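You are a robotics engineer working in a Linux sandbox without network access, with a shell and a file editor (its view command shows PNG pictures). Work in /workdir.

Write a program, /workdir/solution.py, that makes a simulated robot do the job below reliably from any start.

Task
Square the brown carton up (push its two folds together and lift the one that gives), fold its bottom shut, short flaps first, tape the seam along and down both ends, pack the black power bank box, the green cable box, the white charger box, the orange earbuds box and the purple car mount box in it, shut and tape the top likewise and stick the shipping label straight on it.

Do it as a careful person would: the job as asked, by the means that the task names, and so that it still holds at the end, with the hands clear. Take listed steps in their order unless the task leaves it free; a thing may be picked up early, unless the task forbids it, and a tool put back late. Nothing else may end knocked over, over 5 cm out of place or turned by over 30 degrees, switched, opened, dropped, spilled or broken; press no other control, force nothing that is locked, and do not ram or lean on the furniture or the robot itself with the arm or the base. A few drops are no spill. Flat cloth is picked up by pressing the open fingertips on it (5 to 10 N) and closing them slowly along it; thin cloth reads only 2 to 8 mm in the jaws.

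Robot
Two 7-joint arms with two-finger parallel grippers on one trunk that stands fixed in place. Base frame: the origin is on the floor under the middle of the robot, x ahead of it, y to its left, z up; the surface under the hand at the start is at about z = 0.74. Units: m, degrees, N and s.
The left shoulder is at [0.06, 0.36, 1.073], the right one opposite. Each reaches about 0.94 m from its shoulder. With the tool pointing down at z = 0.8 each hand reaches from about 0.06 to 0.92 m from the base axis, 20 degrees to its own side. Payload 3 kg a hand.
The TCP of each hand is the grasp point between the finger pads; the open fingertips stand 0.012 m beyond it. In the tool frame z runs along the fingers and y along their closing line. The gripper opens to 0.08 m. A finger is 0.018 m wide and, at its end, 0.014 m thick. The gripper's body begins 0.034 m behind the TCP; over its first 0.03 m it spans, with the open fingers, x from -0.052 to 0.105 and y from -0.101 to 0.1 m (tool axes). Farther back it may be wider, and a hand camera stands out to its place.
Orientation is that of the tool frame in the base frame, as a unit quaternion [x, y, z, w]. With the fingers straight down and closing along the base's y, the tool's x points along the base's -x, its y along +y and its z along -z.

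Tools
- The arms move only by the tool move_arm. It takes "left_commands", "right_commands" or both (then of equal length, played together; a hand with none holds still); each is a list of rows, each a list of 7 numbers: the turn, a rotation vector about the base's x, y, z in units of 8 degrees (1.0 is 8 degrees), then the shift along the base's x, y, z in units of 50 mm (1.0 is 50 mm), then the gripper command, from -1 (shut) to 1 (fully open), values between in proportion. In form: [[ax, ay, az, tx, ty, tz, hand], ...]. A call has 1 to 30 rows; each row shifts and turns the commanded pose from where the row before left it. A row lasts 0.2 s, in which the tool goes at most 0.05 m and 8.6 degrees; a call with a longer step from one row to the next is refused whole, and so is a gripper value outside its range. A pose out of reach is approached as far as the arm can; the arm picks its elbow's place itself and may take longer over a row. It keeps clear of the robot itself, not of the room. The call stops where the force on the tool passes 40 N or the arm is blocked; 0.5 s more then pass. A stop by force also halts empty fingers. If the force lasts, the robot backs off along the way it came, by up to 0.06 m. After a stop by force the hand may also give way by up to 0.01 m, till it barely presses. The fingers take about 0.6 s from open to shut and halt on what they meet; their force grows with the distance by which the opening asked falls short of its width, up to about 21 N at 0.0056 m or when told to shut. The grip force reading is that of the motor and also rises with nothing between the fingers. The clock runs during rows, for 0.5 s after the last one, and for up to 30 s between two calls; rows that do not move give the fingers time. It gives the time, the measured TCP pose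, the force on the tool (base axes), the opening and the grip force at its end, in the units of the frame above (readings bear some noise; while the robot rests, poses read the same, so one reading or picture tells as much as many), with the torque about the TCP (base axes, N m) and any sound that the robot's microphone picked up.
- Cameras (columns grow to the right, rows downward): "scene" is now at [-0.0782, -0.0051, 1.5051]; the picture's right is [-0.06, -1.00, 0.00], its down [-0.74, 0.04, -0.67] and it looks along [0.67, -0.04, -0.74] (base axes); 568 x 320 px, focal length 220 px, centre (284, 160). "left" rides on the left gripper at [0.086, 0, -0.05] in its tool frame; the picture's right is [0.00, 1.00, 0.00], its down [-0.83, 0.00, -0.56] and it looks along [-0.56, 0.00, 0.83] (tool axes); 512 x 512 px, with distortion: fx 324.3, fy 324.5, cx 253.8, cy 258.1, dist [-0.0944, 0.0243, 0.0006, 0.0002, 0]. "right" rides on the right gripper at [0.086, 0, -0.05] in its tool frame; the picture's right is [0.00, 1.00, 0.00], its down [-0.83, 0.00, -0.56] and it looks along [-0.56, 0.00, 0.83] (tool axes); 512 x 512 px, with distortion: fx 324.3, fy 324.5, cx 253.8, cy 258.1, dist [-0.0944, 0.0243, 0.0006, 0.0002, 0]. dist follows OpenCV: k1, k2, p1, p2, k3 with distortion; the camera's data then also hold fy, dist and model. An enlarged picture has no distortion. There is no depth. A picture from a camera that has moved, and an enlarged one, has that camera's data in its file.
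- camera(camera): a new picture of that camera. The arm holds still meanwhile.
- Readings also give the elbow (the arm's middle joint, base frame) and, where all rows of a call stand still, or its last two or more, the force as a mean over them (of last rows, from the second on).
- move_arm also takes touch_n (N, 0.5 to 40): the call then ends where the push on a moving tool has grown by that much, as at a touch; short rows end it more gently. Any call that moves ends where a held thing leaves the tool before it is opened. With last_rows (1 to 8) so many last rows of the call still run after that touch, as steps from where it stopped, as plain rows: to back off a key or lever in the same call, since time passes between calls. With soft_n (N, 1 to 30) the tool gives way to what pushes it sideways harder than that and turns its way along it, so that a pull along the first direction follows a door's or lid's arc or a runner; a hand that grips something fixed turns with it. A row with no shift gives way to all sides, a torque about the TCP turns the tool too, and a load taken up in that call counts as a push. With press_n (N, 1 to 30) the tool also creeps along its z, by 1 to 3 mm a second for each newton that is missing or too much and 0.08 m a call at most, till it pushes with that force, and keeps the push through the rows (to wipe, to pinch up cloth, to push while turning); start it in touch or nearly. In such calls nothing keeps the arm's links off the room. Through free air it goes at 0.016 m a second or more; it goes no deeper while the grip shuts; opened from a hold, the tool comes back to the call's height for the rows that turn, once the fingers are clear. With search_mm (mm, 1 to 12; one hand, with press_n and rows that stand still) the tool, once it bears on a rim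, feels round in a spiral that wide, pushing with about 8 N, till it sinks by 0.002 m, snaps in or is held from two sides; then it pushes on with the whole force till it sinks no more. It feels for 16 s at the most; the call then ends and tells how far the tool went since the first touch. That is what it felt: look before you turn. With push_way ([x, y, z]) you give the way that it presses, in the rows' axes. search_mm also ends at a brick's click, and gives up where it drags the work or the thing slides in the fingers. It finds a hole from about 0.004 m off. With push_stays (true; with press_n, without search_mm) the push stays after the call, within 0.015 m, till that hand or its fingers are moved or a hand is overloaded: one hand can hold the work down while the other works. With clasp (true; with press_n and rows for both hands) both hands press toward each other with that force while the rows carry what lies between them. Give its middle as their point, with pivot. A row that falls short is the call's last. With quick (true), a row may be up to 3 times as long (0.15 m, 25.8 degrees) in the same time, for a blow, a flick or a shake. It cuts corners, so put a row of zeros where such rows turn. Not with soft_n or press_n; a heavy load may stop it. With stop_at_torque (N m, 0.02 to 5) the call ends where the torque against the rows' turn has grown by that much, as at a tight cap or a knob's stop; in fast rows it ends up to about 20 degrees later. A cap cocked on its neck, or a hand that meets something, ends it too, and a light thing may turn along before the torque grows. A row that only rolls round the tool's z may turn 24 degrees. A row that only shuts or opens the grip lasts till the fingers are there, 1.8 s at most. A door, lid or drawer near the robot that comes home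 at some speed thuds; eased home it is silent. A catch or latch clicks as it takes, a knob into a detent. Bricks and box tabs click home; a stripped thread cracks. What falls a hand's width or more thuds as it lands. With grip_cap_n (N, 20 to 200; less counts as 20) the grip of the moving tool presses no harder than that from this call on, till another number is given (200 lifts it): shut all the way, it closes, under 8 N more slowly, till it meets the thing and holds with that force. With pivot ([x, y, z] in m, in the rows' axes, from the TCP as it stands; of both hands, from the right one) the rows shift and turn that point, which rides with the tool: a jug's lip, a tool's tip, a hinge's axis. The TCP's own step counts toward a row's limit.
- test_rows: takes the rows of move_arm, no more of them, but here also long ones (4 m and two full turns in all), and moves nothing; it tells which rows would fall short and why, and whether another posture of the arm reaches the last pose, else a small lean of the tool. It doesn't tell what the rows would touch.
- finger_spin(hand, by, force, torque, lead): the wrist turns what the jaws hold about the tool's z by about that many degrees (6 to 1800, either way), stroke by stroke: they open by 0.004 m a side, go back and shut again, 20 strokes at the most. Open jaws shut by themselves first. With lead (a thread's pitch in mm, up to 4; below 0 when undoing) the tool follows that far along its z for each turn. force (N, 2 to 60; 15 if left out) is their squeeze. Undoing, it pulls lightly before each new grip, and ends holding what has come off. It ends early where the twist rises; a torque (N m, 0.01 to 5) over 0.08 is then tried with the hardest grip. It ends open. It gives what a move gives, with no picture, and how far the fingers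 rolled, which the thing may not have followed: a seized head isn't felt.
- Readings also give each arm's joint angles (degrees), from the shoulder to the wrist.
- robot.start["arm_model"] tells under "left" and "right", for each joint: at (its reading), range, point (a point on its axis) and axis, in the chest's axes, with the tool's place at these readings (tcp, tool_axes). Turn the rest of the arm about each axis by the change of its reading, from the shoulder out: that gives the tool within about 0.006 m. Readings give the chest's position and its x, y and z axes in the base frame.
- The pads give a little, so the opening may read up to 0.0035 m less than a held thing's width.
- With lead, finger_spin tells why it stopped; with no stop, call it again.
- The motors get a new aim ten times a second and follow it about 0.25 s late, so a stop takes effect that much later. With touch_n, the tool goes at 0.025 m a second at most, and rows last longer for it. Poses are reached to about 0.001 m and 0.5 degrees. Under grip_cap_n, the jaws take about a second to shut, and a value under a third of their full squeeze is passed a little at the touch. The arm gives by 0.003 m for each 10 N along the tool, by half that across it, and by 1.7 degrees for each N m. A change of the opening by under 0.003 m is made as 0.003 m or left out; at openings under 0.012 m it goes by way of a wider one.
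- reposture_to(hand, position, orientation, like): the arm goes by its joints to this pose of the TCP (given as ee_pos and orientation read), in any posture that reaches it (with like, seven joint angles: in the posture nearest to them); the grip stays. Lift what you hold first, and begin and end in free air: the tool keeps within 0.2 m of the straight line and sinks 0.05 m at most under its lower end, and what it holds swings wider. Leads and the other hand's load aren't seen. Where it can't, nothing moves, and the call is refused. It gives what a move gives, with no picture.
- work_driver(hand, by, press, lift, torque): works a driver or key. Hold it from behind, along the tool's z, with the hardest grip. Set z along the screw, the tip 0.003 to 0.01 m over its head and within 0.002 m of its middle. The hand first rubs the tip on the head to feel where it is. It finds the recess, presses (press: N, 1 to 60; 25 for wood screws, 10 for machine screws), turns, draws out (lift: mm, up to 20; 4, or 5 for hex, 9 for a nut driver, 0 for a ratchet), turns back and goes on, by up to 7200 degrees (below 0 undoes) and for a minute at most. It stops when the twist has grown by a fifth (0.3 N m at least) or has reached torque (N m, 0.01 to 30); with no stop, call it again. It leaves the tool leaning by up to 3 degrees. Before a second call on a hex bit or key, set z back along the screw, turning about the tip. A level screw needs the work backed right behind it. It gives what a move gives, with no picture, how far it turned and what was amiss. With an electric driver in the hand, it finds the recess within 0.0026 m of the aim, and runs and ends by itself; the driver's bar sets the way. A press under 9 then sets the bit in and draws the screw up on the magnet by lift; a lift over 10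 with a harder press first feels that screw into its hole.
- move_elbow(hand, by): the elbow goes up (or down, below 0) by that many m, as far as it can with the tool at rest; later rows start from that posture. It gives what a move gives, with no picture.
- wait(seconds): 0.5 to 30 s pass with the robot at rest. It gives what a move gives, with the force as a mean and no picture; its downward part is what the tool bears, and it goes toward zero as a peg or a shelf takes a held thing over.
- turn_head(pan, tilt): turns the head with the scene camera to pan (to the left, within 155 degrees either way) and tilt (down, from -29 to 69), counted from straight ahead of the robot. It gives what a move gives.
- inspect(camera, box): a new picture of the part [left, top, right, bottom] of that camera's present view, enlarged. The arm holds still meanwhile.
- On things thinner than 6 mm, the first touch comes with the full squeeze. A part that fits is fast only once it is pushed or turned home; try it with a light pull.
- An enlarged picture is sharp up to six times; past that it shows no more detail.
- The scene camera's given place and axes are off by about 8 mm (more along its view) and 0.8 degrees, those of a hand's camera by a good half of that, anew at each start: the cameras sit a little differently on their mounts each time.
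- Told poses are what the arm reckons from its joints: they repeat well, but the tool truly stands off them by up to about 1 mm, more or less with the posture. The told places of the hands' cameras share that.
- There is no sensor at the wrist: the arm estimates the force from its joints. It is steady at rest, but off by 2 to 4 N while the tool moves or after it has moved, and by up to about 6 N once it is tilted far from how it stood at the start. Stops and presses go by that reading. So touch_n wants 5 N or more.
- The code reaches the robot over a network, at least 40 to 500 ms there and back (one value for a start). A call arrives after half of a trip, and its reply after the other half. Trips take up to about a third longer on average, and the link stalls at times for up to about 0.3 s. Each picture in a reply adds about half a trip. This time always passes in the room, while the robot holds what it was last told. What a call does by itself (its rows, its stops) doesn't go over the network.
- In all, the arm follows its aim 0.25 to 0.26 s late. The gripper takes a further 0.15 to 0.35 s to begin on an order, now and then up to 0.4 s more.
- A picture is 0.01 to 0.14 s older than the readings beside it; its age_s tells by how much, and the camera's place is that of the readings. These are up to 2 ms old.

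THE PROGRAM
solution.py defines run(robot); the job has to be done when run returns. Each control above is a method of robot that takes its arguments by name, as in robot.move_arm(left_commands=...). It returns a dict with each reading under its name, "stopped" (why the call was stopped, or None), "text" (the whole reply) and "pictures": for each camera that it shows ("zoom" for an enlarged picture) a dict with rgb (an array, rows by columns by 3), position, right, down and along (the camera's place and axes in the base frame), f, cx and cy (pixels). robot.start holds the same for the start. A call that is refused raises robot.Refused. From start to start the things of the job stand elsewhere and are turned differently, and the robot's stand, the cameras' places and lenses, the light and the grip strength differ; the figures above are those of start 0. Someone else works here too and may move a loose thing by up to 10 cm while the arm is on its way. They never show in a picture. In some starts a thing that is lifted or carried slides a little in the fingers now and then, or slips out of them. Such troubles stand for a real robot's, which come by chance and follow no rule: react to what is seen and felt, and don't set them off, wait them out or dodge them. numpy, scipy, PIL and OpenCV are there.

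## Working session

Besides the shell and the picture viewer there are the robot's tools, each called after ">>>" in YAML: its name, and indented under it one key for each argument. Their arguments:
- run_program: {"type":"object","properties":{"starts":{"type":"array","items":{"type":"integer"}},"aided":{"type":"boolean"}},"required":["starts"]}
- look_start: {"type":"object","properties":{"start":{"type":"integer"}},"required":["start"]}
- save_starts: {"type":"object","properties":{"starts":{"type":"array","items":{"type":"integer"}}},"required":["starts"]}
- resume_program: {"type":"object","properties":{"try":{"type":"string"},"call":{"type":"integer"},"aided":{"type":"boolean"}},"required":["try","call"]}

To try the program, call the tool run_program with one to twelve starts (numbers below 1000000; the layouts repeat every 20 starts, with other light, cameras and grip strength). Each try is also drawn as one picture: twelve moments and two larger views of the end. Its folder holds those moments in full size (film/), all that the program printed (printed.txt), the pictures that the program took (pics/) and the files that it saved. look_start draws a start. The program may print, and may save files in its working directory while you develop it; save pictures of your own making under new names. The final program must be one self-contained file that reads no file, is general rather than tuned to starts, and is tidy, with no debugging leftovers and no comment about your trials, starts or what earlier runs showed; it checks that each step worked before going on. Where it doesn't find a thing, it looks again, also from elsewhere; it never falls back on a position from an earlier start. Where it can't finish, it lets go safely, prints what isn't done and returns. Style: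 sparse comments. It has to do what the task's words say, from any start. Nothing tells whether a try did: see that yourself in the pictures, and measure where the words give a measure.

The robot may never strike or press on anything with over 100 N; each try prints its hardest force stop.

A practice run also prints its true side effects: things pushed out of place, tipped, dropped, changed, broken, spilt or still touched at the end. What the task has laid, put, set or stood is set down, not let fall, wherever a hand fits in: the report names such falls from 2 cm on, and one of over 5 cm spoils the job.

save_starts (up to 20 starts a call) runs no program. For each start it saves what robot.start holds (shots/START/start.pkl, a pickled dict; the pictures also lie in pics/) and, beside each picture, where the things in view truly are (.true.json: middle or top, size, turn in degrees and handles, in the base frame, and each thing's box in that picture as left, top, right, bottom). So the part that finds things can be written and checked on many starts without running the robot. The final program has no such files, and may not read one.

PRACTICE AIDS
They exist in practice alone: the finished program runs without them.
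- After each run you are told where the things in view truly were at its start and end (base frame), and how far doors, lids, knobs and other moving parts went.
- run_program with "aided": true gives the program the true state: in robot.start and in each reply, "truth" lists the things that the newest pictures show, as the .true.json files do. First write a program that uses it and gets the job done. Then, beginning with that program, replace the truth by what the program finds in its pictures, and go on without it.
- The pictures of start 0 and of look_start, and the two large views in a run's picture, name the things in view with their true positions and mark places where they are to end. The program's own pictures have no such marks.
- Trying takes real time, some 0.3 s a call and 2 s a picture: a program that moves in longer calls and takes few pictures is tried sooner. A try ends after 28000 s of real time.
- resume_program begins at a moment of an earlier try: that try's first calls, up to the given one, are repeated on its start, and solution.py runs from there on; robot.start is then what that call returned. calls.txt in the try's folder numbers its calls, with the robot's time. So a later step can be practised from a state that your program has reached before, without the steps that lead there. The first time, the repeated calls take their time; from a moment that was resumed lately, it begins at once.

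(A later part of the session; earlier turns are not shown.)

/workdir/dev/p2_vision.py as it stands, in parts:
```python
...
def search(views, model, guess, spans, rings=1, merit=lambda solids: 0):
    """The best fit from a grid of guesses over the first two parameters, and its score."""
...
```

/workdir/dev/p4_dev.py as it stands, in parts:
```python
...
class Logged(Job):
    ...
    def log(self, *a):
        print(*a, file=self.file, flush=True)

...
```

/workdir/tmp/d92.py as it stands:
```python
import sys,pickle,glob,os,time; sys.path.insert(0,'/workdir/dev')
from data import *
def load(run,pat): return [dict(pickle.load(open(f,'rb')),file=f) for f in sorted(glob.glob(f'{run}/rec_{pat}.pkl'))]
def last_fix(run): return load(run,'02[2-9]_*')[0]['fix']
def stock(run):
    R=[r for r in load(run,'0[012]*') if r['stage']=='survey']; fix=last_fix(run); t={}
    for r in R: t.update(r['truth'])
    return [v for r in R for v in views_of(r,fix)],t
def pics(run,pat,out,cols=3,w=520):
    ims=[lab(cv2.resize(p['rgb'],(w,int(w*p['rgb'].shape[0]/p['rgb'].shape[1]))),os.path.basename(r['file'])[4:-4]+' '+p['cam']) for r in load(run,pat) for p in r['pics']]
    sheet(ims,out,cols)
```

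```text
truly, at the end (base frame, m): brown carton middle [0.622, 0.145, 0.792], turned -1.0 degrees; shipping label middle [0.618, 0.033, 0.845], turned -91.0 degrees; label feeder middle [0.6, -0.495, 0.777], turned -90.0 degrees; red tape gun middle [0.597, -0.343, 0.769], turned 7.0 degrees; picking mat middle [0.581, 0.306, 0.744], turned -97.0 degrees; brown carton left top flap middle [0.549, 0.069, 0.839], turned to 89.7 degrees (shut 90.0, open 0.0); brown carton front top flap middle [0.622, 0.107, 0.843], turned to 89.9 degrees (shut 90.0, open 0.0)
truly, parts that move: brown carton back top flap turns from 90 (shut) to 0 (open) degrees: 0 at the start, -68.2 to 90.3 on the way, 89.6 at the end; brown carton back wall turns from 90 (shut) to 0 (open) degrees: 178 at the start, 45 to 178 on the way, 91 at the end; brown carton back bottom flap turns from 90 (shut) to 0 (open) degrees: 0 at the start, 0 to 90.3 on the way, 89.9 at the end; brown carton front top flap turns from 90 (shut) to 0 (open) degrees: 0 at the start, -68.7 to 90.3 on the way, 89.9 at the end; brown carton left top flap turns from 90 (shut) to 0 (open) degrees: 0 at the start, -0.3 to 123.7 on the way, 89.7 at the end; brown carton right top flap turns from 90 (shut) to 0 (open) degrees: -0 at the start, -0 to 113.9 on the way, 89.7 at the end; brown carton right wall turns from 90 (shut) to 0 (open) degrees: 2 at the start, 2 to 135 on the way, 89 at the end; brown carton right bottom flap turns from 90 (shut) to 0 (open) degrees: -0 at the start, -0 to 125.8 on the way, 89.7 at the end
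Packing was cut short: stopped in row 2 (left hand): the held thing left the tool; the commanded pose is now the measured one
Traceback (most recent call last):
  File "solution.py", line 1556, in run
    steps[0][1]()
    ~~~~~~~~~~~^^
  File "solution.py", line 1576, in method
    return getattr(super(Logged, self), name)(*a, **k)
           ~~~~~~~^^^^^^^^^^^^^^^^^^^^^^^^^^^
AttributeError: 'super' object has no attribute 'drill'

start 132: the program crashed; ended at 1031 s after 504 calls; force stops 0; side effects: none; picture: runs/093_start132/film.png
truly, at the start (base frame, m): brown carton middle [0.467, 0.088, 0.742], turned -93.0 degrees; black power bank box middle [0.444, 0.297, 0.762], turned -92.0 degrees; brown carton inside top [0.423, 0.09, 0.818], turned -93.0 degrees; green cable box middle [0.529, 0.408, 0.76], turned -92.0 degrees; white charger box middle [0.562, 0.298, 0.765], turned -90.0 degrees; orange earbuds box middle [0.644, 0.409, 0.763], turned -90.0 degrees; purple car mount box middle [0.659, 0.299, 0.765], turned -88.0 degrees; shipping label middle [0.569, -0.451, 0.815], turned -86.0 degrees; picking mat middle [0.544, 0.353, 0.744], turned -90.0 degrees; leaflet middle [0.84, 0.015, 0.873], turned -90.0 degrees; brown carton back top flap middle [0.549, -0.066, 0.751], turned to 0.0 degrees (shut 90.0, open 0.0); brown carton left wall middle [0.469, 0.123, 0.748], turned to 2.0 degrees (shut 90.0, open 0.0); brown carton left bottom flap middle [0.384, 0.127, 0.748], turned to 0.0 degrees (shut 90.0, open 0.0); brown carton left top flap middle [0.554, 0.119, 0.748], turned to 0.0 degrees (shut 90.0, open 0.0); brown carton front top flap middle [0.556, 0.084, 0.742], turned to 0.0 degrees (shut 90.0, open 0.0); brown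 carton back wall middle [0.461, -0.062, 0.751], turned to 178.0 degrees (shut 90.0, open 0.0)
truly, at the end (base frame, m): brown carton middle [0.605, 0.146, 0.792], turned 0.0 degrees; shipping label middle [0.599, 0.032, 0.845], turned -90.0 degrees; label feeder middle [0.595, -0.45, 0.777], turned -86.0 degrees; red tape gun middle [0.533, -0.275, 0.769], turned 1.0 degrees; picking mat middle [0.544, 0.353, 0.744], turned -90.0 degrees; brown carton front top flap middle [0.605, 0.107, 0.843], turned to 90.0 degrees (shut 90.0, open 0.0); brown carton left top flap middle [0.533, 0.069, 0.839], turned to 89.7 degrees (shut 90.0, open 0.0)
truly, parts that move: brown carton back top flap turns from 90 (shut) to 0 (open) degrees: 0 at the start, -69.3 to 90.3 on the way, 89.9 at the end; brown carton left wall turns from 90 (shut) to 0 (open) degrees: 2 at the start, 2 to 135 on the way, 89.1 at the end; brown carton left bottom flap turns from 90 (shut) to 0 (open) degrees: 0 at the start, 0 to 112.7 on the way, 89.7 at the end; brown carton left top flap turns from 90 (shut) to 0 (open) degrees: 0 at the start, -1.5 to 124.9 on the way, 89.7 at the end; brown carton front top flap turns from 90 (shut) to 0 (open) degrees: 0 at the start, -68.9 to 90.3 on the way, 90 at the end; brown carton back wall turns from 90 (shut) to 0 (open) degrees: 178 at the start, 45 to 178 on the way, 90.9 at the end; brown carton right top flap turns from 90 (shut) to 0 (open) degrees: -0 at the start, -0 to 113.1 on the way, 89.7 at the end; brown carton right wall turns from 90 (shut) to 0 (open) degrees: 2 at the start, 2 to 135 on the way, 89.1 at the end
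Traceback (most recent call last):
  File "solution.py", line 1556, in run
    steps[0][1]()
    ~~~~~~~~~~~^^
  File "solution.py", line 1576, in method
    return getattr(super(Logged, self), name)(*a, **k)
           ~~~~~~~^^^^^^^^^^^^^^^^^^^^^^^^^^^
AttributeError: 'super' object has no attribute 'drill'

start 133: the program crashed; ended at 893 s after 488 calls; force stops 0; side effects: none; picture: runs/093_start133/film.png
truly, at the start (base frame, m): brown carton middle [0.488, 0.032, 0.742], turned -84.0 degrees; black power bank box middle [0.385, 0.25, 0.762], turned -92.0 degrees; brown carton inside top [0.443, 0.027, 0.818], turned -84.0 degrees; green cable box middle [0.47, 0.36, 0.76], turned -92.0 degrees; white charger box middle [0.503, 0.25, 0.765], turned -90.0 degrees; orange earbuds box middle [0.585, 0.36, 0.763], turned -90.0 degrees; purple car mount box middle [0.6, 0.25, 0.765], turned -88.0 degrees; shipping label middle [0.484, -0.496, 0.815], turned -92.0 degrees; picking mat middle [0.485, 0.305, 0.744], turned -90.0 degrees; brown carton back wall middle [0.504, -0.117, 0.751], turned to 178.0 degrees (shut 90.0, open 0.0); brown carton back top flap middle [0.592, -0.108, 0.751], turned to 0.0 degrees (shut 90.0, open 0.0); brown carton back bottom flap middle [0.416, -0.127, 0.751], turned to 0.0 degrees (shut 90.0, open 0.0); brown carton front top flap middle [0.576, 0.042, 0.742], turned to 0.0 degrees (shut 90.0, open 0.0); leaflet middle [0.79, -0.035, 0.873], turned -90.0 degrees; brown carton left wall middle [0.484, 0.067, 0.748], turned to 2.0 degrees (shut 90.0, open 0.0); brown carton left top flap middle [0.568, 0.076, 0.748], turned to 0.0 degrees (shut 90.0, open 0.0)
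truly, at the end (base frame, m): brown carton middle [0.557, 0.142, 0.792], turned -1.0 degrees; shipping label middle [0.551, 0.028, 0.845], turned -91.0 degrees; red tape gun middle [0.488, -0.328, 0.769], turned -1.0 degrees; label feeder middle [0.51, -0.497, 0.777], turned -92.0 degrees; picking mat middle [0.485, 0.305, 0.744], turned -90.0 degrees; brown carton front top flap middle [0.556, 0.104, 0.843], turned to 90.0 degrees (shut 90.0, open 0.0); brown carton left top flap middle [0.482, 0.067, 0.839], turned to 89.7 degrees (shut 90.0, open 0.0)
truly, parts that move: brown carton back wall turns from 90 (shut) to 0 (open) degrees: 178 at the start, 45 to 178 on the way, 90.6 at the end; brown carton back top flap turns from 90 (shut) to 0 (open) degrees: 0 at the start, -68.7 to 90.3 on the way, 90 at the end; brown carton back bottom flap turns from 90 (shut) to 0 (open) degrees: 0 at the start, 0 to 90.3 on the way, 90 at the end; brown carton front top flap turns from 90 (shut) to 0 (open) degrees: 0 at the start, -68.8 to 90.3 on the way, 90 at the end; brown carton left wall turns from 90 (shut) to 0 (open) degrees: 2 at the start, 2 to 135 on the way, 89.4 at the end; brown carton left top flap turns from 90 (shut) to 0 (open) degrees: 0 at the start, -1.2 to 122.5 on the way, 89.7 at the end; brown carton right top flap turns from 90 (shut) to 0 (open) degrees: -0 at the start, -0 to 115.3 on the way, 89.7 at the end; brown carton right wall turns from 90 (shut) to 0 (open) degrees: 2 at the start, 2 to 135 on the way, 89.4 at the end
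Traceback (most recent call last):
  File "solution.py", line 1556, in run
    steps[0][1]()
    ~~~~~~~~~~~^^
  File "solution.py", line 1576, in method
    return getattr(super(Logged, self), name)(*a, **k)
           ~~~~~~~^^^^^^^^^^^^^^^^^^^^^^^^^^^
AttributeError: 'super' object has no attribute 'drill'

start 134: the program crashed; ended at 966 s after 497 calls; force stops 0; side effects: none; picture: runs/093_start134/film.png
truly, at the start (base frame, m): brown carton middle [0.538, 0.191, 0.742], turned -106.0 degrees; black power bank box middle [0.478, 0.398, 0.762], turned -94.0 degrees; brown carton inside top [0.495, 0.203, 0.818], turned -106.0 degrees; green cable box middle [0.566, 0.505, 0.76], turned -94.0 degrees; white charger box middle [0.596, 0.394, 0.765], turned -92.0 degrees; orange earbuds box middle [0.681, 0.502, 0.763], turned -92.0 degrees; purple car mount box middle [0.693, 0.392, 0.765], turned -90.0 degrees; shipping label middle [0.562, -0.358, 0.815], turned -82.0 degrees; brown carton back top flap middle [0.583, 0.023, 0.751], turned to 0.0 degrees (shut 90.0, open 0.0); brown carton back wall middle [0.498, 0.047, 0.751], turned to 178.0 degrees (shut 90.0, open 0.0); brown carton front top flap middle [0.624, 0.167, 0.742], turned to 0.0 degrees (shut 90.0, open 0.0); brown carton left top flap middle [0.629, 0.202, 0.748], turned to 0.0 degrees (shut 90.0, open 0.0); picking mat middle [0.58, 0.45, 0.744], turned -92.0 degrees; red tape gun middle [0.57, -0.191, 0.769], turned 6.0 degrees; brown carton back bottom flap middle [0.412, 0.071, 0.751], turned to 0.0 degrees (shut 90.0, open 0.0); brown carton left wall middle [0.548, 0.225, 0.748], turned to 2.0 degrees (shut 90.0, open 0.0)
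truly, at the end (base frame, m): brown carton middle [0.62, 0.145, 0.792], turned 0.0 degrees; shipping label middle [0.615, 0.033, 0.845], turned -90.0 degrees; label feeder middle [0.587, -0.355, 0.777], turned -82.0 degrees; picking mat middle [0.58, 0.45, 0.744], turned -92.0 degrees; brown carton front top flap middle [0.62, 0.107, 0.843], turned to 90.0 degrees (shut 90.0, open 0.0); brown carton left top flap middle [0.547, 0.069, 0.839], turned to 89.7 degrees (shut 90.0, open 0.0); red tape gun middle [0.577, -0.201, 0.769], turned 4.0 degrees
truly, parts that move: brown carton back top flap turns from 90 (shut) to 0 (open) degrees: 0 at the start, -67.5 to 90.3 on the way, 89.9 at the end; brown carton back wall turns from 90 (shut) to 0 (open) degrees: 178 at the start, 45 to 178 on the way, 91 at the end; brown carton front top flap turns from 90 (shut) to 0 (open) degrees: 0 at the start, -68.9 to 90.3 on the way, 90 at the end; brown carton left top flap turns from 90 (shut) to 0 (open) degrees: 0 at the start, -1.2 to 114.2 on the way, 89.7 at the end; brown carton back bottom flap turns from 90 (shut) to 0 (open) degrees: 0 at the start, 0 to 90.3 on the way, 90 at the end; brown carton left wall turns from 90 (shut) to 0 (open) degrees: 2 at the start, 2 to 135 on the way, 89 at the end; brown carton left bottom flap turns from 90 (shut) to 0 (open) degrees: 0 at the start, 0 to 110 on the way, 89.7 at the end; brown carton front bottom flap turns from 90 (shut) to 0 (open) degrees: 0 at the start, 0 to 90.3 on the way, 89.9 at the end
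Traceback (most recent call last):
  File "solution.py", line 1556, in run
    steps[0][1]()
    ~~~~~~~~~~~^^
  File "solution.py", line 1576, in method
    return getattr(super(Logged, self), name)(*a, **k)
           ~~~~~~~^^^^^^^^^^^^^^^^^^^^^^^^^^^
AttributeError: 'super' object has no attribute 'drill'

start 137: the program crashed; ended at 1006 s after 483 calls; force stops 0; side effects: none; picture: runs/093_start137/film.png
truly, at the start (base frame, m): brown carton middle [0.401, 0.025, 0.742], turned -65.0 degrees; black power bank box middle [0.397, 0.256, 0.762], turned -94.0 degrees; brown carton inside top [0.361, 0.006, 0.818], turned -65.0 degrees; green cable box middle [0.485, 0.363, 0.76], turned -94.0 degrees; white charger box middle [0.515, 0.252, 0.765], turned -92.0 degrees; orange earbuds box middle [0.6, 0.359, 0.763], turned -92.0 degrees; purple car mount box middle [0.611, 0.249, 0.765], turned -90.0 degrees; shipping label middle [0.479, -0.507, 0.815], turned -83.0 degrees; brown carton back wall middle [0.465, -0.11, 0.751], turned to 178.0 degrees (shut 90.0, open 0.0); brown carton back top flap middle [0.545, -0.072, 0.751], turned to 0.0 degrees (shut 90.0, open 0.0); picking mat middle [0.498, 0.308, 0.744], turned -92.0 degrees; brown carton back bottom flap middle [0.385, -0.148, 0.751], turned to 0.0 degrees (shut 90.0, open 0.0); brown carton front top flap middle [0.481, 0.063, 0.742], turned to 0.0 degrees (shut 90.0, open 0.0); brown carton left wall middle [0.386, 0.057, 0.748], turned to 2.0 degrees (shut 90.0, open 0.0); brown carton left top flap middle [0.463, 0.093, 0.748], turned to 0.0 degrees (shut 90.0, open 0.0); brown carton front bottom flap middle [0.321, -0.013, 0.742], turned to 0.0 degrees (shut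 90.0, open 0.0)
truly, at the end (base frame, m): brown carton middle [0.556, 0.145, 0.792], turned 0.0 degrees; shipping label middle [0.55, 0.033, 0.845], turned -91.0 degrees; label feeder middle [0.505, -0.504, 0.777], turned -83.0 degrees; red tape gun middle [0.505, -0.321, 0.769], turned 10.0 degrees; picking mat middle [0.498, 0.308, 0.744], turned -92.0 degrees; brown carton front top flap middle [0.556, 0.107, 0.843], turned to 90.0 degrees (shut 90.0, open 0.0); brown carton left top flap middle [0.483, 0.069, 0.839], turned to 89.7 degrees (shut 90.0, open 0.0)
truly, parts that move: brown carton back wall turns from 90 (shut) to 0 (open) degrees: 178 at the start, 45 to 178 on the way, 91 at the end; brown carton back top flap turns from 90 (shut) to 0 (open) degrees: 0 at the start, -68.9 to 90.3 on the way, 89.8 at the end; brown carton back bottom flap turns from 90 (shut) to 0 (open) degrees: 0 at the start, 0 to 90.3 on the way, 90 at the end; brown carton front top flap turns from 90 (shut) to 0 (open) degrees: 0 at the start, -69 to 90.3 on the way, 90 at the end; brown carton left wall turns from 90 (shut) to 0 (open) degrees: 2 at the start, 2 to 135 on the way, 89 at the end; brown carton left top flap turns from 90 (shut) to 0 (open) degrees: 0 at the start, -1.5 to 118.8 on the way, 89.7 at the end; brown carton front bottom flap turns from 90 (shut) to 0 (open) degrees: 0 at the start, 0 to 90.3 on the way, 90 at the end; brown carton right wall turns from 90 (shut) to 0 (open) degrees: 2 at the start, 2 to 135 on the way, 89 at the end
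Traceback (most recent call last):
  File "solution.py", line 1556, in run
    steps[0][1]()
    ~~~~~~~~~~~^^
  File "solution.py", line 1576, in method
    return getattr(super(Logged, self), name)(*a, **k)
           ~~~~~~~^^^^^^^^^^^^^^^^^^^^^^^^^^^
AttributeError: 'super' object has no attribute 'drill'

start 104: the program crashed; ended at 954 s after 511 calls; force stops 0; side effects: none; picture: runs/093_start104/film.png
truly, at the start (base frame, m): brown carton middle [0.655, 0.14, 0.742], turned -90.0 degrees; black power bank box middle [0.585, 0.35, 0.762], turned -92.0 degrees; brown carton inside top [0.61, 0.14, 0.818], turned -90.0 degrees; green cable box middle [0.67, 0.46, 0.76], turned -92.0 degrees; white charger box middle [0.703, 0.35, 0.765], turned -90.0 degrees; orange earbuds box middle [0.785, 0.46, 0.763], turned -90.0 degrees; purple car mount box middle [0.8, 0.35, 0.765], turned -88.0 degrees; shipping label middle [0.674, -0.395, 0.815], turned -90.0 degrees; brown carton back wall middle [0.655, -0.01, 0.751], turned to 178.0 degrees (shut 90.0, open 0.0); brown carton back top flap middle [0.744, -0.01, 0.751], turned to 0.0 degrees (shut 90.0, open 0.0); brown carton back bottom flap middle [0.566, -0.01, 0.751], turned to 0.0 degrees (shut 90.0, open 0.0); picking mat middle [0.685, 0.405, 0.744], turned -90.0 degrees; red tape gun middle [0.68, -0.235, 0.769], turned 10.0 degrees; brown carton front top flap middle [0.744, 0.14, 0.742], turned to 0.0 degrees (shut 90.0, open 0.0); brown carton left wall middle [0.655, 0.175, 0.748], turned to 2.0 degrees (shut 90.0, open 0.0); brown carton front bottom flap middle [0.566, 0.14, 0.742], turned to 0.0 degrees (shut 90.0, open 0.0)
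truly, at the end (base frame, m): brown carton middle [0.623, 0.136, 0.792], turned -4.0 degrees; shipping label middle [0.61, 0.023, 0.845], turned -94.0 degrees; brown carton left top flap middle [0.545, 0.064, 0.839], turned to 89.7 degrees (shut 90.0, open 0.0); brown carton front top flap middle [0.62, 0.097, 0.843], turned to 90.0 degrees (shut 90.0, open 0.0)
truly, parts that move: brown carton back wall turns from 90 (shut) to 0 (open) degrees: 178 at the start, 45 to 178 on the way, 91 at the end; brown carton back top flap turns from 90 (shut) to 0 (open) degrees: 0 at the start, -68 to 90.3 on the way, 89.9 at the end; brown carton back bottom flap turns from 90 (shut) to 0 (open) degrees: 0 at the start, 0 to 90.3 on the way, 90 at the end; brown carton front top flap turns from 90 (shut) to 0 (open) degrees: 0 at the start, -67.5 to 90.3 on the way, 90 at the end; brown carton left wall turns from 90 (shut) to 0 (open) degrees: 2 at the start, 2 to 135 on the way, 89 at the end; brown carton front bottom flap turns from 90 (shut) to 0 (open) degrees: 0 at the start, 0 to 90.3 on the way, 90 at the end; brown carton left bottom flap turns from 90 (shut) to 0 (open) degrees: 0 at the start, 0 to 109.8 on the way, 89.7 at the end; brown carton left top flap turns from 90 (shut) to 0 (open) degrees: 0 at the start, -0.3 to 118.6 on the way, 89.7 at the end
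Traceback (most recent call last):
  File "solution.py", line 1556, in run
    steps[0][1]()
    ~~~~~~~~~~~^^
  File "solution.py", line 1576, in method
    return getattr(super(Logged, self), name)(*a, **k)
           ~~~~~~~^^^^^^^^^^^^^^^^^^^^^^^^^^^
AttributeError: 'super' object has no attribute 'drill'

start 126: the program crashed; ended at 859 s after 495 calls; force stops 0; side effects: none; picture: runs/093_start126/film.png
truly, at the start (base frame, m): brown carton middle [0.607, 0.154, 0.742], turned -84.0 degrees; black power bank box middle [0.588, 0.354, 0.762], turned -93.0 degrees; brown carton inside top [0.563, 0.15, 0.818], turned -84.0 degrees; green cable box middle [0.676, 0.463, 0.76], turned -93.0 degrees; white charger box middle [0.706, 0.352, 0.765], turned -91.0 degrees; orange earbuds box middle [0.791, 0.46, 0.763], turned -91.0 degrees; purple car mount box middle [0.803, 0.35, 0.765], turned -89.0 degrees; shipping label middle [0.693, -0.403, 0.815], turned -85.0 degrees; brown carton back bottom flap middle [0.534, -0.004, 0.751], turned to 0.0 degrees (shut 90.0, open 0.0); brown carton back wall middle [0.623, 0.005, 0.751], turned to 178.0 degrees (shut 90.0, open 0.0); brown carton back top flap middle [0.711, 0.014, 0.751], turned to 0.0 degrees (shut 90.0, open 0.0); brown carton front bottom flap middle [0.519, 0.145, 0.742], turned to 0.0 degrees (shut 90.0, open 0.0); brown carton left bottom flap middle [0.519, 0.18, 0.748], turned to 0.0 degrees (shut 90.0, open 0.0); brown carton left wall middle [0.604, 0.189, 0.748], turned to 2.0 degrees (shut 90.0, open 0.0); red tape gun middle [0.695, -0.22, 0.769], turned 10.0 degrees; brown carton front top flap middle [0.696, 0.163, 0.742], turned to 0.0 degrees (shut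 90.0, open 0.0)
truly, at the end (base frame, m): brown carton middle [0.62, 0.141, 0.792], turned -3.0 degrees; shipping label middle [0.611, 0.029, 0.845], turned -93.0 degrees; brown carton left top flap middle [0.545, 0.068, 0.839], turned to 89.7 degrees (shut 90.0, open 0.0); brown carton front top flap middle [0.619, 0.103, 0.843], turned to 90.0 degrees (shut 90.0, open 0.0)
truly, parts that move: brown carton back bottom flap turns from 90 (shut) to 0 (open) degrees: 0 at the start, 0 to 90.3 on the way, 90 at the end; brown carton back wall turns from 90 (shut) to 0 (open) degrees: 178 at the start, 45 to 178 on the way, 91.4 at the end; brown carton back top flap turns from 90 (shut) to 0 (open) degrees: 0 at the start, -66.9 to 90.3 on the way, 89.9 at the end; brown carton front bottom flap turns from 90 (shut) to 0 (open) degrees: 0 at the start, 0 to 90.3 on the way, 90 at the end; brown carton left bottom flap turns from 90 (shut) to 0 (open) degrees: 0 at the start, 0 to 111.2 on the way, 89.7 at the end; brown carton left wall turns from 90 (shut) to 0 (open) degrees: 2 at the start, 2 to 135 on the way, 88.6 at the end; brown carton front top flap turns from 90 (shut) to 0 (open) degrees: 0 at the start, -68.9 to 90.3 on the way, 90 at the end; brown carton left top flap turns from 90 (shut) to 0 (open) degrees: 0 at the start, -1.5 to 132.5 on the way, 89.7 at the end
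Traceback (most recent call last):
  File "solution.py", line 1556, in run
    steps[0][1]()
    ~~~~~~~~~~~^^
  File "solution.py", line 1576, in method
    return getattr(super(Logged, self), name)(*a, **k)
           ~~~~~~~^^^^^^^^^^^^^^^^^^^^^^^^^^^
AttributeError: 'super' object has no attribute 'drill'

start 138: the program crashed; ended at 924 s after 482 calls; force stops 0; side effects: none; picture: runs/093_start138/film.png
truly, at the start (base frame, m): brown carton middle [0.698, 0.043, 0.742], turned -81.0 degrees; black power bank box middle [0.592, 0.25, 0.762], turned -90.0 degrees; brown carton inside top [0.654, 0.036, 0.818], turned -81.0 degrees; green cable box middle [0.674, 0.362, 0.76], turned -90.0 degrees; white charger box middle [0.71, 0.253, 0.765], turned -88.0 degrees; orange earbuds box middle [0.789, 0.366, 0.763], turned -88.0 degrees; purple car mount box middle [0.807, 0.256, 0.765], turned -86.0 degrees; shipping label middle [0.674, -0.495, 0.815], turned -90.0 degrees; picking mat middle [0.69, 0.308, 0.744], turned -88.0 degrees; brown carton left bottom flap middle [0.609, 0.064, 0.748], turned to 0.0 degrees (shut 90.0, open 0.0); brown carton back bottom flap middle [0.635, -0.119, 0.751], turned to 0.0 degrees (shut 90.0, open 0.0); brown carton front bottom flap middle [0.611, 0.029, 0.742], turned to 0.0 degrees (shut 90.0, open 0.0); brown carton left wall middle [0.693, 0.078, 0.748], turned to 2.0 degrees (shut 90.0, open 0.0); brown carton right bottom flap middle [0.644, -0.153, 0.744], turned to -0.0 degrees (shut 90.0, open 0.0); brown carton left top flap middle [0.776, 0.092, 0.748], turned to 0.0 degrees (shut 90.0, open 0.0); brown carton back wall middle [0.723, -0.105, 0.751], turned to 178.0 degrees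 (shut 90.0, open 0.0)
truly, at the end (base frame, m): brown carton middle [0.62, 0.14, 0.792], turned -2.0 degrees; shipping label middle [0.614, 0.027, 0.845], turned -91.0 degrees; brown carton left top flap middle [0.546, 0.066, 0.839], turned to 89.7 degrees (shut 90.0, open 0.0); brown carton front top flap middle [0.619, 0.102, 0.843], turned to 90.0 degrees (shut 90.0, open 0.0)
truly, parts that move: brown carton left bottom flap turns from 90 (shut) to 0 (open) degrees: 0 at the start, 0 to 111.8 on the way, 89.7 at the end; brown carton back bottom flap turns from 90 (shut) to 0 (open) degrees: 0 at the start, 0 to 90.3 on the way, 90 at the end; brown carton front bottom flap turns from 90 (shut) to 0 (open) degrees: 0 at the start, -0.2 to 90.3 on the way, 90 at the end; brown carton left wall turns from 90 (shut) to 0 (open) degrees: 2 at the start, 2 to 135 on the way, 88.6 at the end; brown carton right bottom flap turns from 90 (shut) to 0 (open) degrees: -0 at the start, -0 to 122.5 on the way, 89.7 at the end; brown carton left top flap turns from 90 (shut) to 0 (open) degrees: 0 at the start, -0.7 to 122.8 on the way, 89.7 at the end; brown carton back wall turns from 90 (shut) to 0 (open) degrees: 178 at the start, 45 to 178 on the way, 91.4 at the end; brown carton right wall turns from 90 (shut) to 0 (open) degrees: 2 at the start, 2 to 135 on the way, 88.6 at the end
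Traceback (most recent call last):
  File "solution.py", line 1556, in run
    steps[0][1]()
    ~~~~~~~~~~~^^
  File "solution.py", line 1576, in method
    return getattr(super(Logged, self), name)(*a, **k)
           ~~~~~~~^^^^^^^^^^^^^^^^^^^^^^^^^^^
AttributeError: 'super' object has no attribute 'drill'

start 139: the program crashed; ended at 996 s after 506 calls; force stops 0; side effects: none; picture: runs/093_start139/film.png
truly, at the start (base frame, m): brown carton middle [0.484, 0.021, 0.742], turned -81.0 degrees; black power bank box middle [0.431, 0.249, 0.762], turned -91.0 degrees; brown carton inside top [0.44, 0.014, 0.818], turned -81.0 degrees; green cable box middle [0.514, 0.361, 0.76], turned -91.0 degrees; white charger box middle [0.549, 0.252, 0.765], turned -89.0 degrees; orange earbuds box middle [0.629, 0.363, 0.763], turned -89.0 degrees; purple car mount box middle [0.646, 0.253, 0.765], turned -87.0 degrees; shipping label middle [0.5, -0.502, 0.815], turned -88.0 degrees; brown carton back top flap middle [0.597, -0.112, 0.751], turned to 0.0 degrees (shut 90.0, open 0.0); red tape gun middle [0.539, -0.305, 0.769], turned 11.0 degrees; brown carton back wall middle [0.509, -0.127, 0.751], turned to 178.0 degrees (shut 90.0, open 0.0); picking mat middle [0.53, 0.306, 0.744], turned -89.0 degrees; brown carton back bottom flap middle [0.421, -0.141, 0.751], turned to 0.0 degrees (shut 90.0, open 0.0); brown carton front top flap middle [0.572, 0.036, 0.742], turned to 0.0 degrees (shut 90.0, open 0.0); leaflet middle [0.885, -0.018, 0.873], turned -90.0 degrees; brown carton left top flap middle [0.562, 0.07, 0.748], turned to 0.0 degrees (shut 90.0, open 0.0)
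truly, at the end (base frame, m): brown carton middle [0.604, 0.141, 0.792], turned -1.0 degrees; shipping label middle [0.598, 0.027, 0.845], turned -91.0 degrees; label feeder middle [0.526, -0.501, 0.777], turned -88.0 degrees; red tape gun middle [0.538, -0.31, 0.769], turned 13.0 degrees; picking mat middle [0.53, 0.306, 0.744], turned -89.0 degrees; brown carton front top flap middle [0.604, 0.103, 0.843], turned to 90.0 degrees (shut 90.0, open 0.0); brown carton left top flap middle [0.53, 0.067, 0.839], turned to 89.7 degrees (shut 90.0, open 0.0)
truly, parts that move: brown carton back top flap turns from 90 (shut) to 0 (open) degrees: 0 at the start, -68.5 to 90.3 on the way, 89.9 at the end; brown carton back wall turns from 90 (shut) to 0 (open) degrees: 178 at the start, 45 to 178 on the way, 91.2 at the end; brown carton back bottom flap turns from 90 (shut) to 0 (open) degrees: 0 at the start, 0 to 90.3 on the way, 90 at the end; brown carton front top flap turns from 90 (shut) to 0 (open) degrees: 0 at the start, -68.4 to 90.3 on the way, 90 at the end; brown carton left top flap turns from 90 (shut) to 0 (open) degrees: 0 at the start, -1.1 to 137.4 on the way, 89.7 at the end; brown carton right wall turns from 90 (shut) to 0 (open) degrees: 2 at the start, 2 to 135 on the way, 88.8 at the end; brown carton right bottom flap turns from 90 (shut) to 0 (open) degrees: -0 at the start, -0 to 129.6 on the way, 89.7 at the end; brown carton right top flap turns from 90 (shut) to 0 (open) degrees: -0 at the start, -0 to 108 on the way, 89.7 at the end
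Packing was cut short: stopped in row 4 (left hand): the held thing left the tool; the commanded pose is now the measured one
Traceback (most recent call last):
  File "solution.py", line 1556, in run
    steps[0][1]()
    ~~~~~~~~~~~^^
  File "solution.py", line 1576, in method
    return getattr(super(Logged, self), name)(*a, **k)
           ~~~~~~~^^^^^^^^^^^^^^^^^^^^^^^^^^^
AttributeError: 'super' object has no attribute 'drill'
```

```bash
cd /workdir; for r in runs/093_*; do echo "== $r"; awk '/^=====/{st=$2" "$3} /^#[0-9]+/{n=$1} /!!/{print n, st, $0}' $r/log.txt | grep -v "drill" | cut -c1-170; grep -h "   tape " $r/log.txt | tr '\n' ' '; echo; done
```

```text
== runs/093_start104
#235 pack green    still green [0.671,0.461] -2 s1.43 err [1,1] 0.1 t0 !! no
#289 pack orange    still orange [0.786,0.46] 0 s1.46 err [1,0] 0.3 t0 !! no
   tape True xxxxxxxxxxxxx     tape True xxxxxxxxxxxxx  
== runs/093_start120
   tape True xxxxxxxxxxxxx     tape True xxxxxxxxxxxxx  
== runs/093_start121
#255 pack white    saw white [0.516,0.308] -3 s1.43 err [0,-1] 0.3 t0 !! moved 0.060 4
#284 pack orange    still orange [0.632,0.352] -7 s1.33 err [-1,0] 0.4 t0 !! no
   tape True xxxxxxxxxxxxx     tape True xxxxxxxxxxxxx  
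== runs/093_start125
#302 pack purple    still purple [0.65,0.24] -2 s1.37 err [-3,1] 0.1 t0 !! no
   tape True xxxxxxxxxxxxx     tape True xxxxxxxxxxxxx  
== runs/093_start126
#230 pack green    still green [0.676,0.462] -3 s1.46 err [0,-1] -0.4 t0 !! no
   tape True xxxxxxxxxxxxx     tape True xxxxxxxxxxxxx  
== runs/093_start128
#283 pack orange    inside orange !! no ([0.13, 0.386, 0.015], -86, 0)
#435 stow_gun #432    !! #436 heard thud
#439 stow_gun #432    saw tape [0.611,-0.371] -1 s0.83 err [1,-1] 0.2 t0 !! moved 0.036 8
   tape True xxxxxxxxxxxxx     tape True xxxxxxxxxxxxx  
== runs/093_start132
#254 pack white    still white [0.561,0.298] 0 s1.57 err [0,-98] 0.2 t0 !! no
#258 pack white    saw white [0.559,0.395] 0 s1.30 err [-2,-1] 0.3 t0 !! moved 0.097 0
#287 pack orange    still orange [0.643,0.409] 1 s1.36 err [-1,0] 0.5 t0 !! no
#441 stow_gun #433    saw tape [0.531,-0.276] 1 s0.80 err [-2,-1] -0.1 t0 !! moved 0.016 7
   tape True xxxxxxxxxxxxx     tape True xxxxxxxxxxxxx  
== runs/093_start133
#423 stow_gun #415    saw tape [0.488,-0.328] 0 s0.77 err [0,0] 1.0 t0 !! moved 0.009 8
   tape True xxxxxxxxxxxxx     tape True xxxxxxxxxxxxx  
== runs/093_start134
#275 pack orange    still orange [0.681,0.503] -1 s1.52 err [0,1] 0.5 t0 !! no
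#309 pack purple    still purple [0.693,0.393] 1 s1.32 err [0,1] 0.5 t0 !! no
   tape True xxxxxxxxxxxxx     tape True xxxxxxxxxxxxx  
== runs/093_start137
   tape True xxxxxxxxxxxxx     tape True xxxxxxxxxxxxx  
== runs/093_start138
   tape True xxxxxxxxxxxxx     tape True xxxxxxxxxxxxx  
== runs/093_start139
#303 pack purple    still purple [0.646,0.251] 3 s1.39 err [0,-2] -0.1 t0 !! no
#313 pack purple    !! #314 heard thud
#316 pack purple    inside purple !! no ([0.146, 0.311, 0.017], -74, 0)
   tape True xxxxxxxxxxxxx     tape True xxxxxxxxxxxxx  
```

```bash
cd /workdir; python3 - <<'EOF'
import re,glob
for f in sorted(glob.glob('/workdir/runs/093_start1*/log.txt')):
    o=[]
    for l in open(f):
        if ' open_blank:' in l:
            F=re.findall(r'F\[([^\]]*)\]',l); t=re.search(r'tube (\S+)',l)
            o.append('%d'%((float(F[0].split(',')[1])-float(F[1].split(',')[1]))/2)+('@%d'%float(t.group(1)) if t and t.group(1)!='None' else ''))
    print(f[-11:-8],' '.join(o))
EOF
cat tmp/tapes.py
```

```text
104 0@2 5@2 9@2 12@2 7@30 9@37 9@44 9@53 9@60 6@135 1@91 0@67 0@67
120 0@2 10@2 16@2 9@30 10@37 12@45 12@53 12@60 10@135 1@91 -1@67 0@67
121 0@2 8@2 16@2 9@30 10@38 10@45 11@53 11@60 9@135 2@90 0@67 1@67
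125 0@2 9@2 15@2 10@29 9@38 11@44 11@53 12@60 10@135 0@91 0@68 0@68
126 0@2 6@2 6@2 8@2 14@2 8@30 10@38 11@45 10@53 9@60 6@135 1@90 0@67 0@67
128 0@2 5@2 6@2 9@2 16@2 11@30 12@38 12@45 11@53 9@61 7@135 0@90 -1@69 0@69
132 0@2 8@2 16@2 10@30 10@38 11@44 11@53 11@60 10@135 2@91 1@67 2@67
133 0@2 8@2 15@2 9@30 9@38 10@44 9@53 10@60 8@135 1@90 0@67 0@67
134 0@2 6@2 8@2 13@2 9@29 10@37 9@44 10@52 12@60 5@135 0@90 0@68 0@68
137 0@2 10@2 17@2 9@30 10@37 12@44 13@53 13@60 10@135 0@91 -1@68 0@68
138 0@2 5@2 8@2 12@2 7@30 10@37 8@44 10@53 10@60 6@135 0@91 0@67 0@67
139 0@2 7@2 8@2 17@2 8@30 9@37 8@44 12@53 10@60 8@135 0@90 -1@67 0@67
from d92 import *
def face(v,K,kind):
    s=0.001
    if kind=='top':
        x,y=np.meshgrid(np.arange(.125,-.125,-s*1.5),np.arange(.09,-.09,-s),indexing='ij'); P=np.dstack([x,y,0*x+.003])
    else:
        z,y=np.meshgrid(np.arange(.01,-.11,-s),np.arange(.09,-.09,-s),indexing='ij'); P=np.dstack([0*z+(END if kind=='far' else -END),y,z])
    return show(v.sample(v.pixels(at(K,P))))
def tape_sets(run):
    files=sorted(glob.glob(run+'/rec_*.pkl'))
    for i,f in enumerate(files):
        if f.endswith('see_tape.pkl'):
            b=pickle.load(open(f,'rb')); j=i-1
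            while not any(p['cam']=='left' for p in pickle.load(open(files[j],'rb'))['pics']): j-=1
            a=pickle.load(open(files[j],'rb'))
            yield os.path.basename(f)[4:7],b['guess'],views_of(a,a['fix']),views_of(b,b['fix']),a,b
if __name__=='__main__':
    ims=[]
    for run in sys.argv[2:]:
        for n,K,va,vb,a,b in tape_sets('/workdir/runs/'+run):
            im=np.vstack([face(vb[0],K,'far')[::-1],face(va[2],K,'top'),face(va[2],K,'near')])
            im=np.clip(im*(200/np.percentile(im,97)),0,255).astype(np.uint8)
            ims.append(lab(im,run[-3:]+'.'+n))
    sheet(ims,sys.argv[1],9,340)
```

```bash
cd /workdir; W=190 dev/lg 093_start128 428 452; W=190 dev/lg 093_start139 305 326; cd tmp; python3 tapes.py /workdir/tmp/t93a.png 093_start{104,120,121,125,126,128}; python3 tapes.py /workdir/tmp/t93b.png 093_start{132,133,134,137,138,139}
```

```text
#428 t906 tape_near_end:1340 | r [0.366,0.07,0.925] e[-2,-1,-1] 2d F[-7.3,-1.1,-1.7] g25.1 
      mark [-0.1138, -0.06, -90.0, -52.0, -12.0, 0.0] M0.95 tw10.0  
#429 t908 tape_near_end:1340 | r [0.379,0.07,0.937] e[-2,-1,0] 2d F[-6.4,0.2,-0.3] g25.1 
      mark [-0.1138, -0.06, -90.0, -47.0, -12.0, 0.0] M0.89 tw10.0  
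#430 t909 tape_near_end:1340 | r [0.39,0.07,0.944] e[-2,-1,0] 2d F[-6.1,-1.4,-0.8] g25.1 
      mark [-0.1138, -0.06, -90.0, -43.0, -12.0, 0.0] M0.94 tw10.0  
#431 t911 tape_near_end:1340 | r [0.401,0.07,0.951] e[-3,-1,0] 2d F[-7.2,-0.7,1.5] g25.1 snap
      mark [-0.1138, -0.06, -90.0, -39.0, -12.0, 0.0] M0.8 tw10.0 snap 
#432 t914 tape_near_end:1342 | r [0.39,0.07,1.058] e[0,-1,1] 0d F[1.3,0.5,0.0] g25.1 N25.7 q[-33,7,68,144,115,76,-15] 
===== stow_gun  #432 23:45:42
#433 t915 feel:277 | r [0.389,0.07,1.072] e[-1,0,-1] 0d F[-0.4,-0.1,-1.3] g25.1 
#434 t916 return_gun:1236 | r [0.389,0.07,1.073] e[-1,0,0] 0d F[-2.5,-0.9,-0.8] g25.1 N26.0 
#435 t918 return_gun:1237 | r [0.487,-0.082,1.102] e[0,0,-1] 0d F[-1.1,-0.5,-0.9] g24.7 
   extra {'stopped': 'stopped in row 18 (right hand): the held thing left the tool; the commanded pose is now the measured one'}
   !! #436 heard thud
#436 t923 carry:1145 | r [0.545,-0.343,0.87] e[-4,15,11] 6d F[-3.9,0.0,3.3] g0.0 N20.8 q[-37,14,38,138,-19,34,9] thud
#437 t925 feel:277 | r [0.546,-0.342,0.9] e[0,0,0] 0d F[-5.2,-1.9,3.8] g0.0 
#438 t928 park:260 | r [0.42,-0.38,1.13] e[0,1,0] 0d F[-4.0,-1.1,3.4] g0.0 q[-34,-40,25,143,17,75,-19] 
#439 repose right [-12, -36, 8, 144, 5, 72, -8] [-12, -36, 8, 144, 5, 72, -8] None
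   saw tape [0.611,-0.371] -1 s0.83 err [1,-1] 0.2 t0 !! moved 0.036 8
   gun [0.611, -0.371, 0.769] -1 roll 0 0.83 ([0.61, -0.37, 0.769], [[0.516, -0.386, 0.769]], 0)
#443 t937 seize:940 | r [0.579,-0.387,0.848] e[0,0,1] 0d F[0.2,0.0,0.3] g54.7 q[-13,20,12,126,-20,44,16] 
   saw tape [0.61,-0.37] -1 s0.79 err [0,0] 0.3 t0 
   gun [0.61, -0.37, 0.769] -1 roll 0 0.79 ([0.61, -0.37, 0.769], [[0.516, -0.386, 0.769]], 0)
#446 t940 seize:943 | r [0.576,-0.387,0.82] e[0,0,-1] 0d F[-1.5,-1.0,-2.0] g54.7 
   extra {'stopped': "stopped in row 4 (right hand): the force on the tool changed by as much as was asked; the commanded pose now lies on the row's line, as far along as t"}
#447 t942 feel:277 | r [0.576,-0.386,0.786] e[0,0,16] 0d F[-0.9,-0.1,-1.6] g54.7 q[-11,29,9,125,-24,38,20] 
#448 t944 seize:949 | r [0.577,-0.386,0.848] e[0,0,0] 0d F[-1.5,-0.9,-2.8] g54.7 
#449 t947 seize:940 | r [0.577,-0.386,0.848] e[0,0,0] 0d F[-1.6,-0.8,-1.9] g54.7 q[-11,20,11,126,-20,45,16] 
   saw tape [0.61,-0.37] -1 s0.79 err [0,0] 0.4 t0 
   gun [0.61, -0.37, 0.769] -1 roll 0 0.79 ([0.61, -0.37, 0.769], [[0.516, -0.386, 0.769]], 0)
#452 t950 seize:943 | r [0.577,-0.387,0.821] e[0,-1,1] 0d F[2.2,0.1,1.0] g54.7 
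#306 t613 seize:949 | l [0.646,0.252,0.857] e[0,1,0] 0d F[0.1,0.3,-0.7] g80.1 
#307 t615 seize:940 | l [0.646,0.252,0.856] e[0,1,0] 0d F[1.2,-0.1,-1.1] g80.1 q[8,25,-4,128,-60,2,-113] 
   saw purple [0.646,0.251] 3 s1.38 err [0,-2] 0.1 t0 
#310 t618 seize:943 | l [0.646,0.251,0.829] e[0,0,0] 0d F[-0.6,0.4,1.0] g80.1 
#311 t620 feel:277 | l [0.646,0.251,0.78] e[0,0,1] 1d F[-0.8,0.2,1.9] g80.1 
#312 t623 seize:945 | l [0.646,0.251,0.78] e[0,0,1] 1d F[-1.1,0.7,2.2] g48.6 N37.6 
#313 t624 fetch:1434 | l [0.646,0.251,0.81] e[1,0,1] 1d F[-0.9,0.0,1.6] g48.6 
   extra {'stopped': 'stopped in row 4 (left hand): the held thing left the tool; the commanded pose is now the measured one'}
   !! #314 heard thud
#314 t626 fetch:1435 | l [0.646,0.252,0.978] e[164,64,-20] 76d F[-0.7,0.5,2.0] g4.7 q[-10,8,19,132,-30,16,-141] thud
#315 t626 feel:277 | l [0.646,0.252,0.985] e[0,0,0] 0d F[-1.2,0.9,0.2] g0.0 
#316 t631 pack:1479 | l [0.444,-0.009,0.978] e[0,0,0] 0d F[-0.4,-1.5,1.1] g49.9 q[20,16,32,114,-29,75,-35] 
   carton [0.44,-0.027] -10.8 flaps [-36,-33,-2,0] looks 2 err [2,-3] 0.2 true [-35,-35,-1,0] 
   inside purple !! no ([0.146, 0.311, 0.017], -74, 0)
#319 t636 fetch:1432 | l [0.646,0.252,0.985] e[0,1,0] 0d F[0.1,1.4,0.5] g80.1 q[-9,7,18,133,-29,16,-142] 
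#320 t638 seize:940 | l [0.646,0.252,0.856] e[0,0,-1] 0d F[-0.2,0.9,-0.4] g80.1 q[5,25,-1,127,-62,3,-111] 
   saw purple [0.643,0.249] 5 s1.32 err [1,-2] 0.5 t0 
#323 t641 seize:943 | l [0.643,0.25,0.829] e[0,0,0] 0d F[0.1,-0.7,0.1] g80.1 
#324 t644 feel:277 | l [0.643,0.25,0.779] e[0,1,0] 0d F[-0.1,-1.1,0.9] g80.1 
   still purple [0.643,0.249] 5 s1.32 err [1,-2] 0.5 t0 
```

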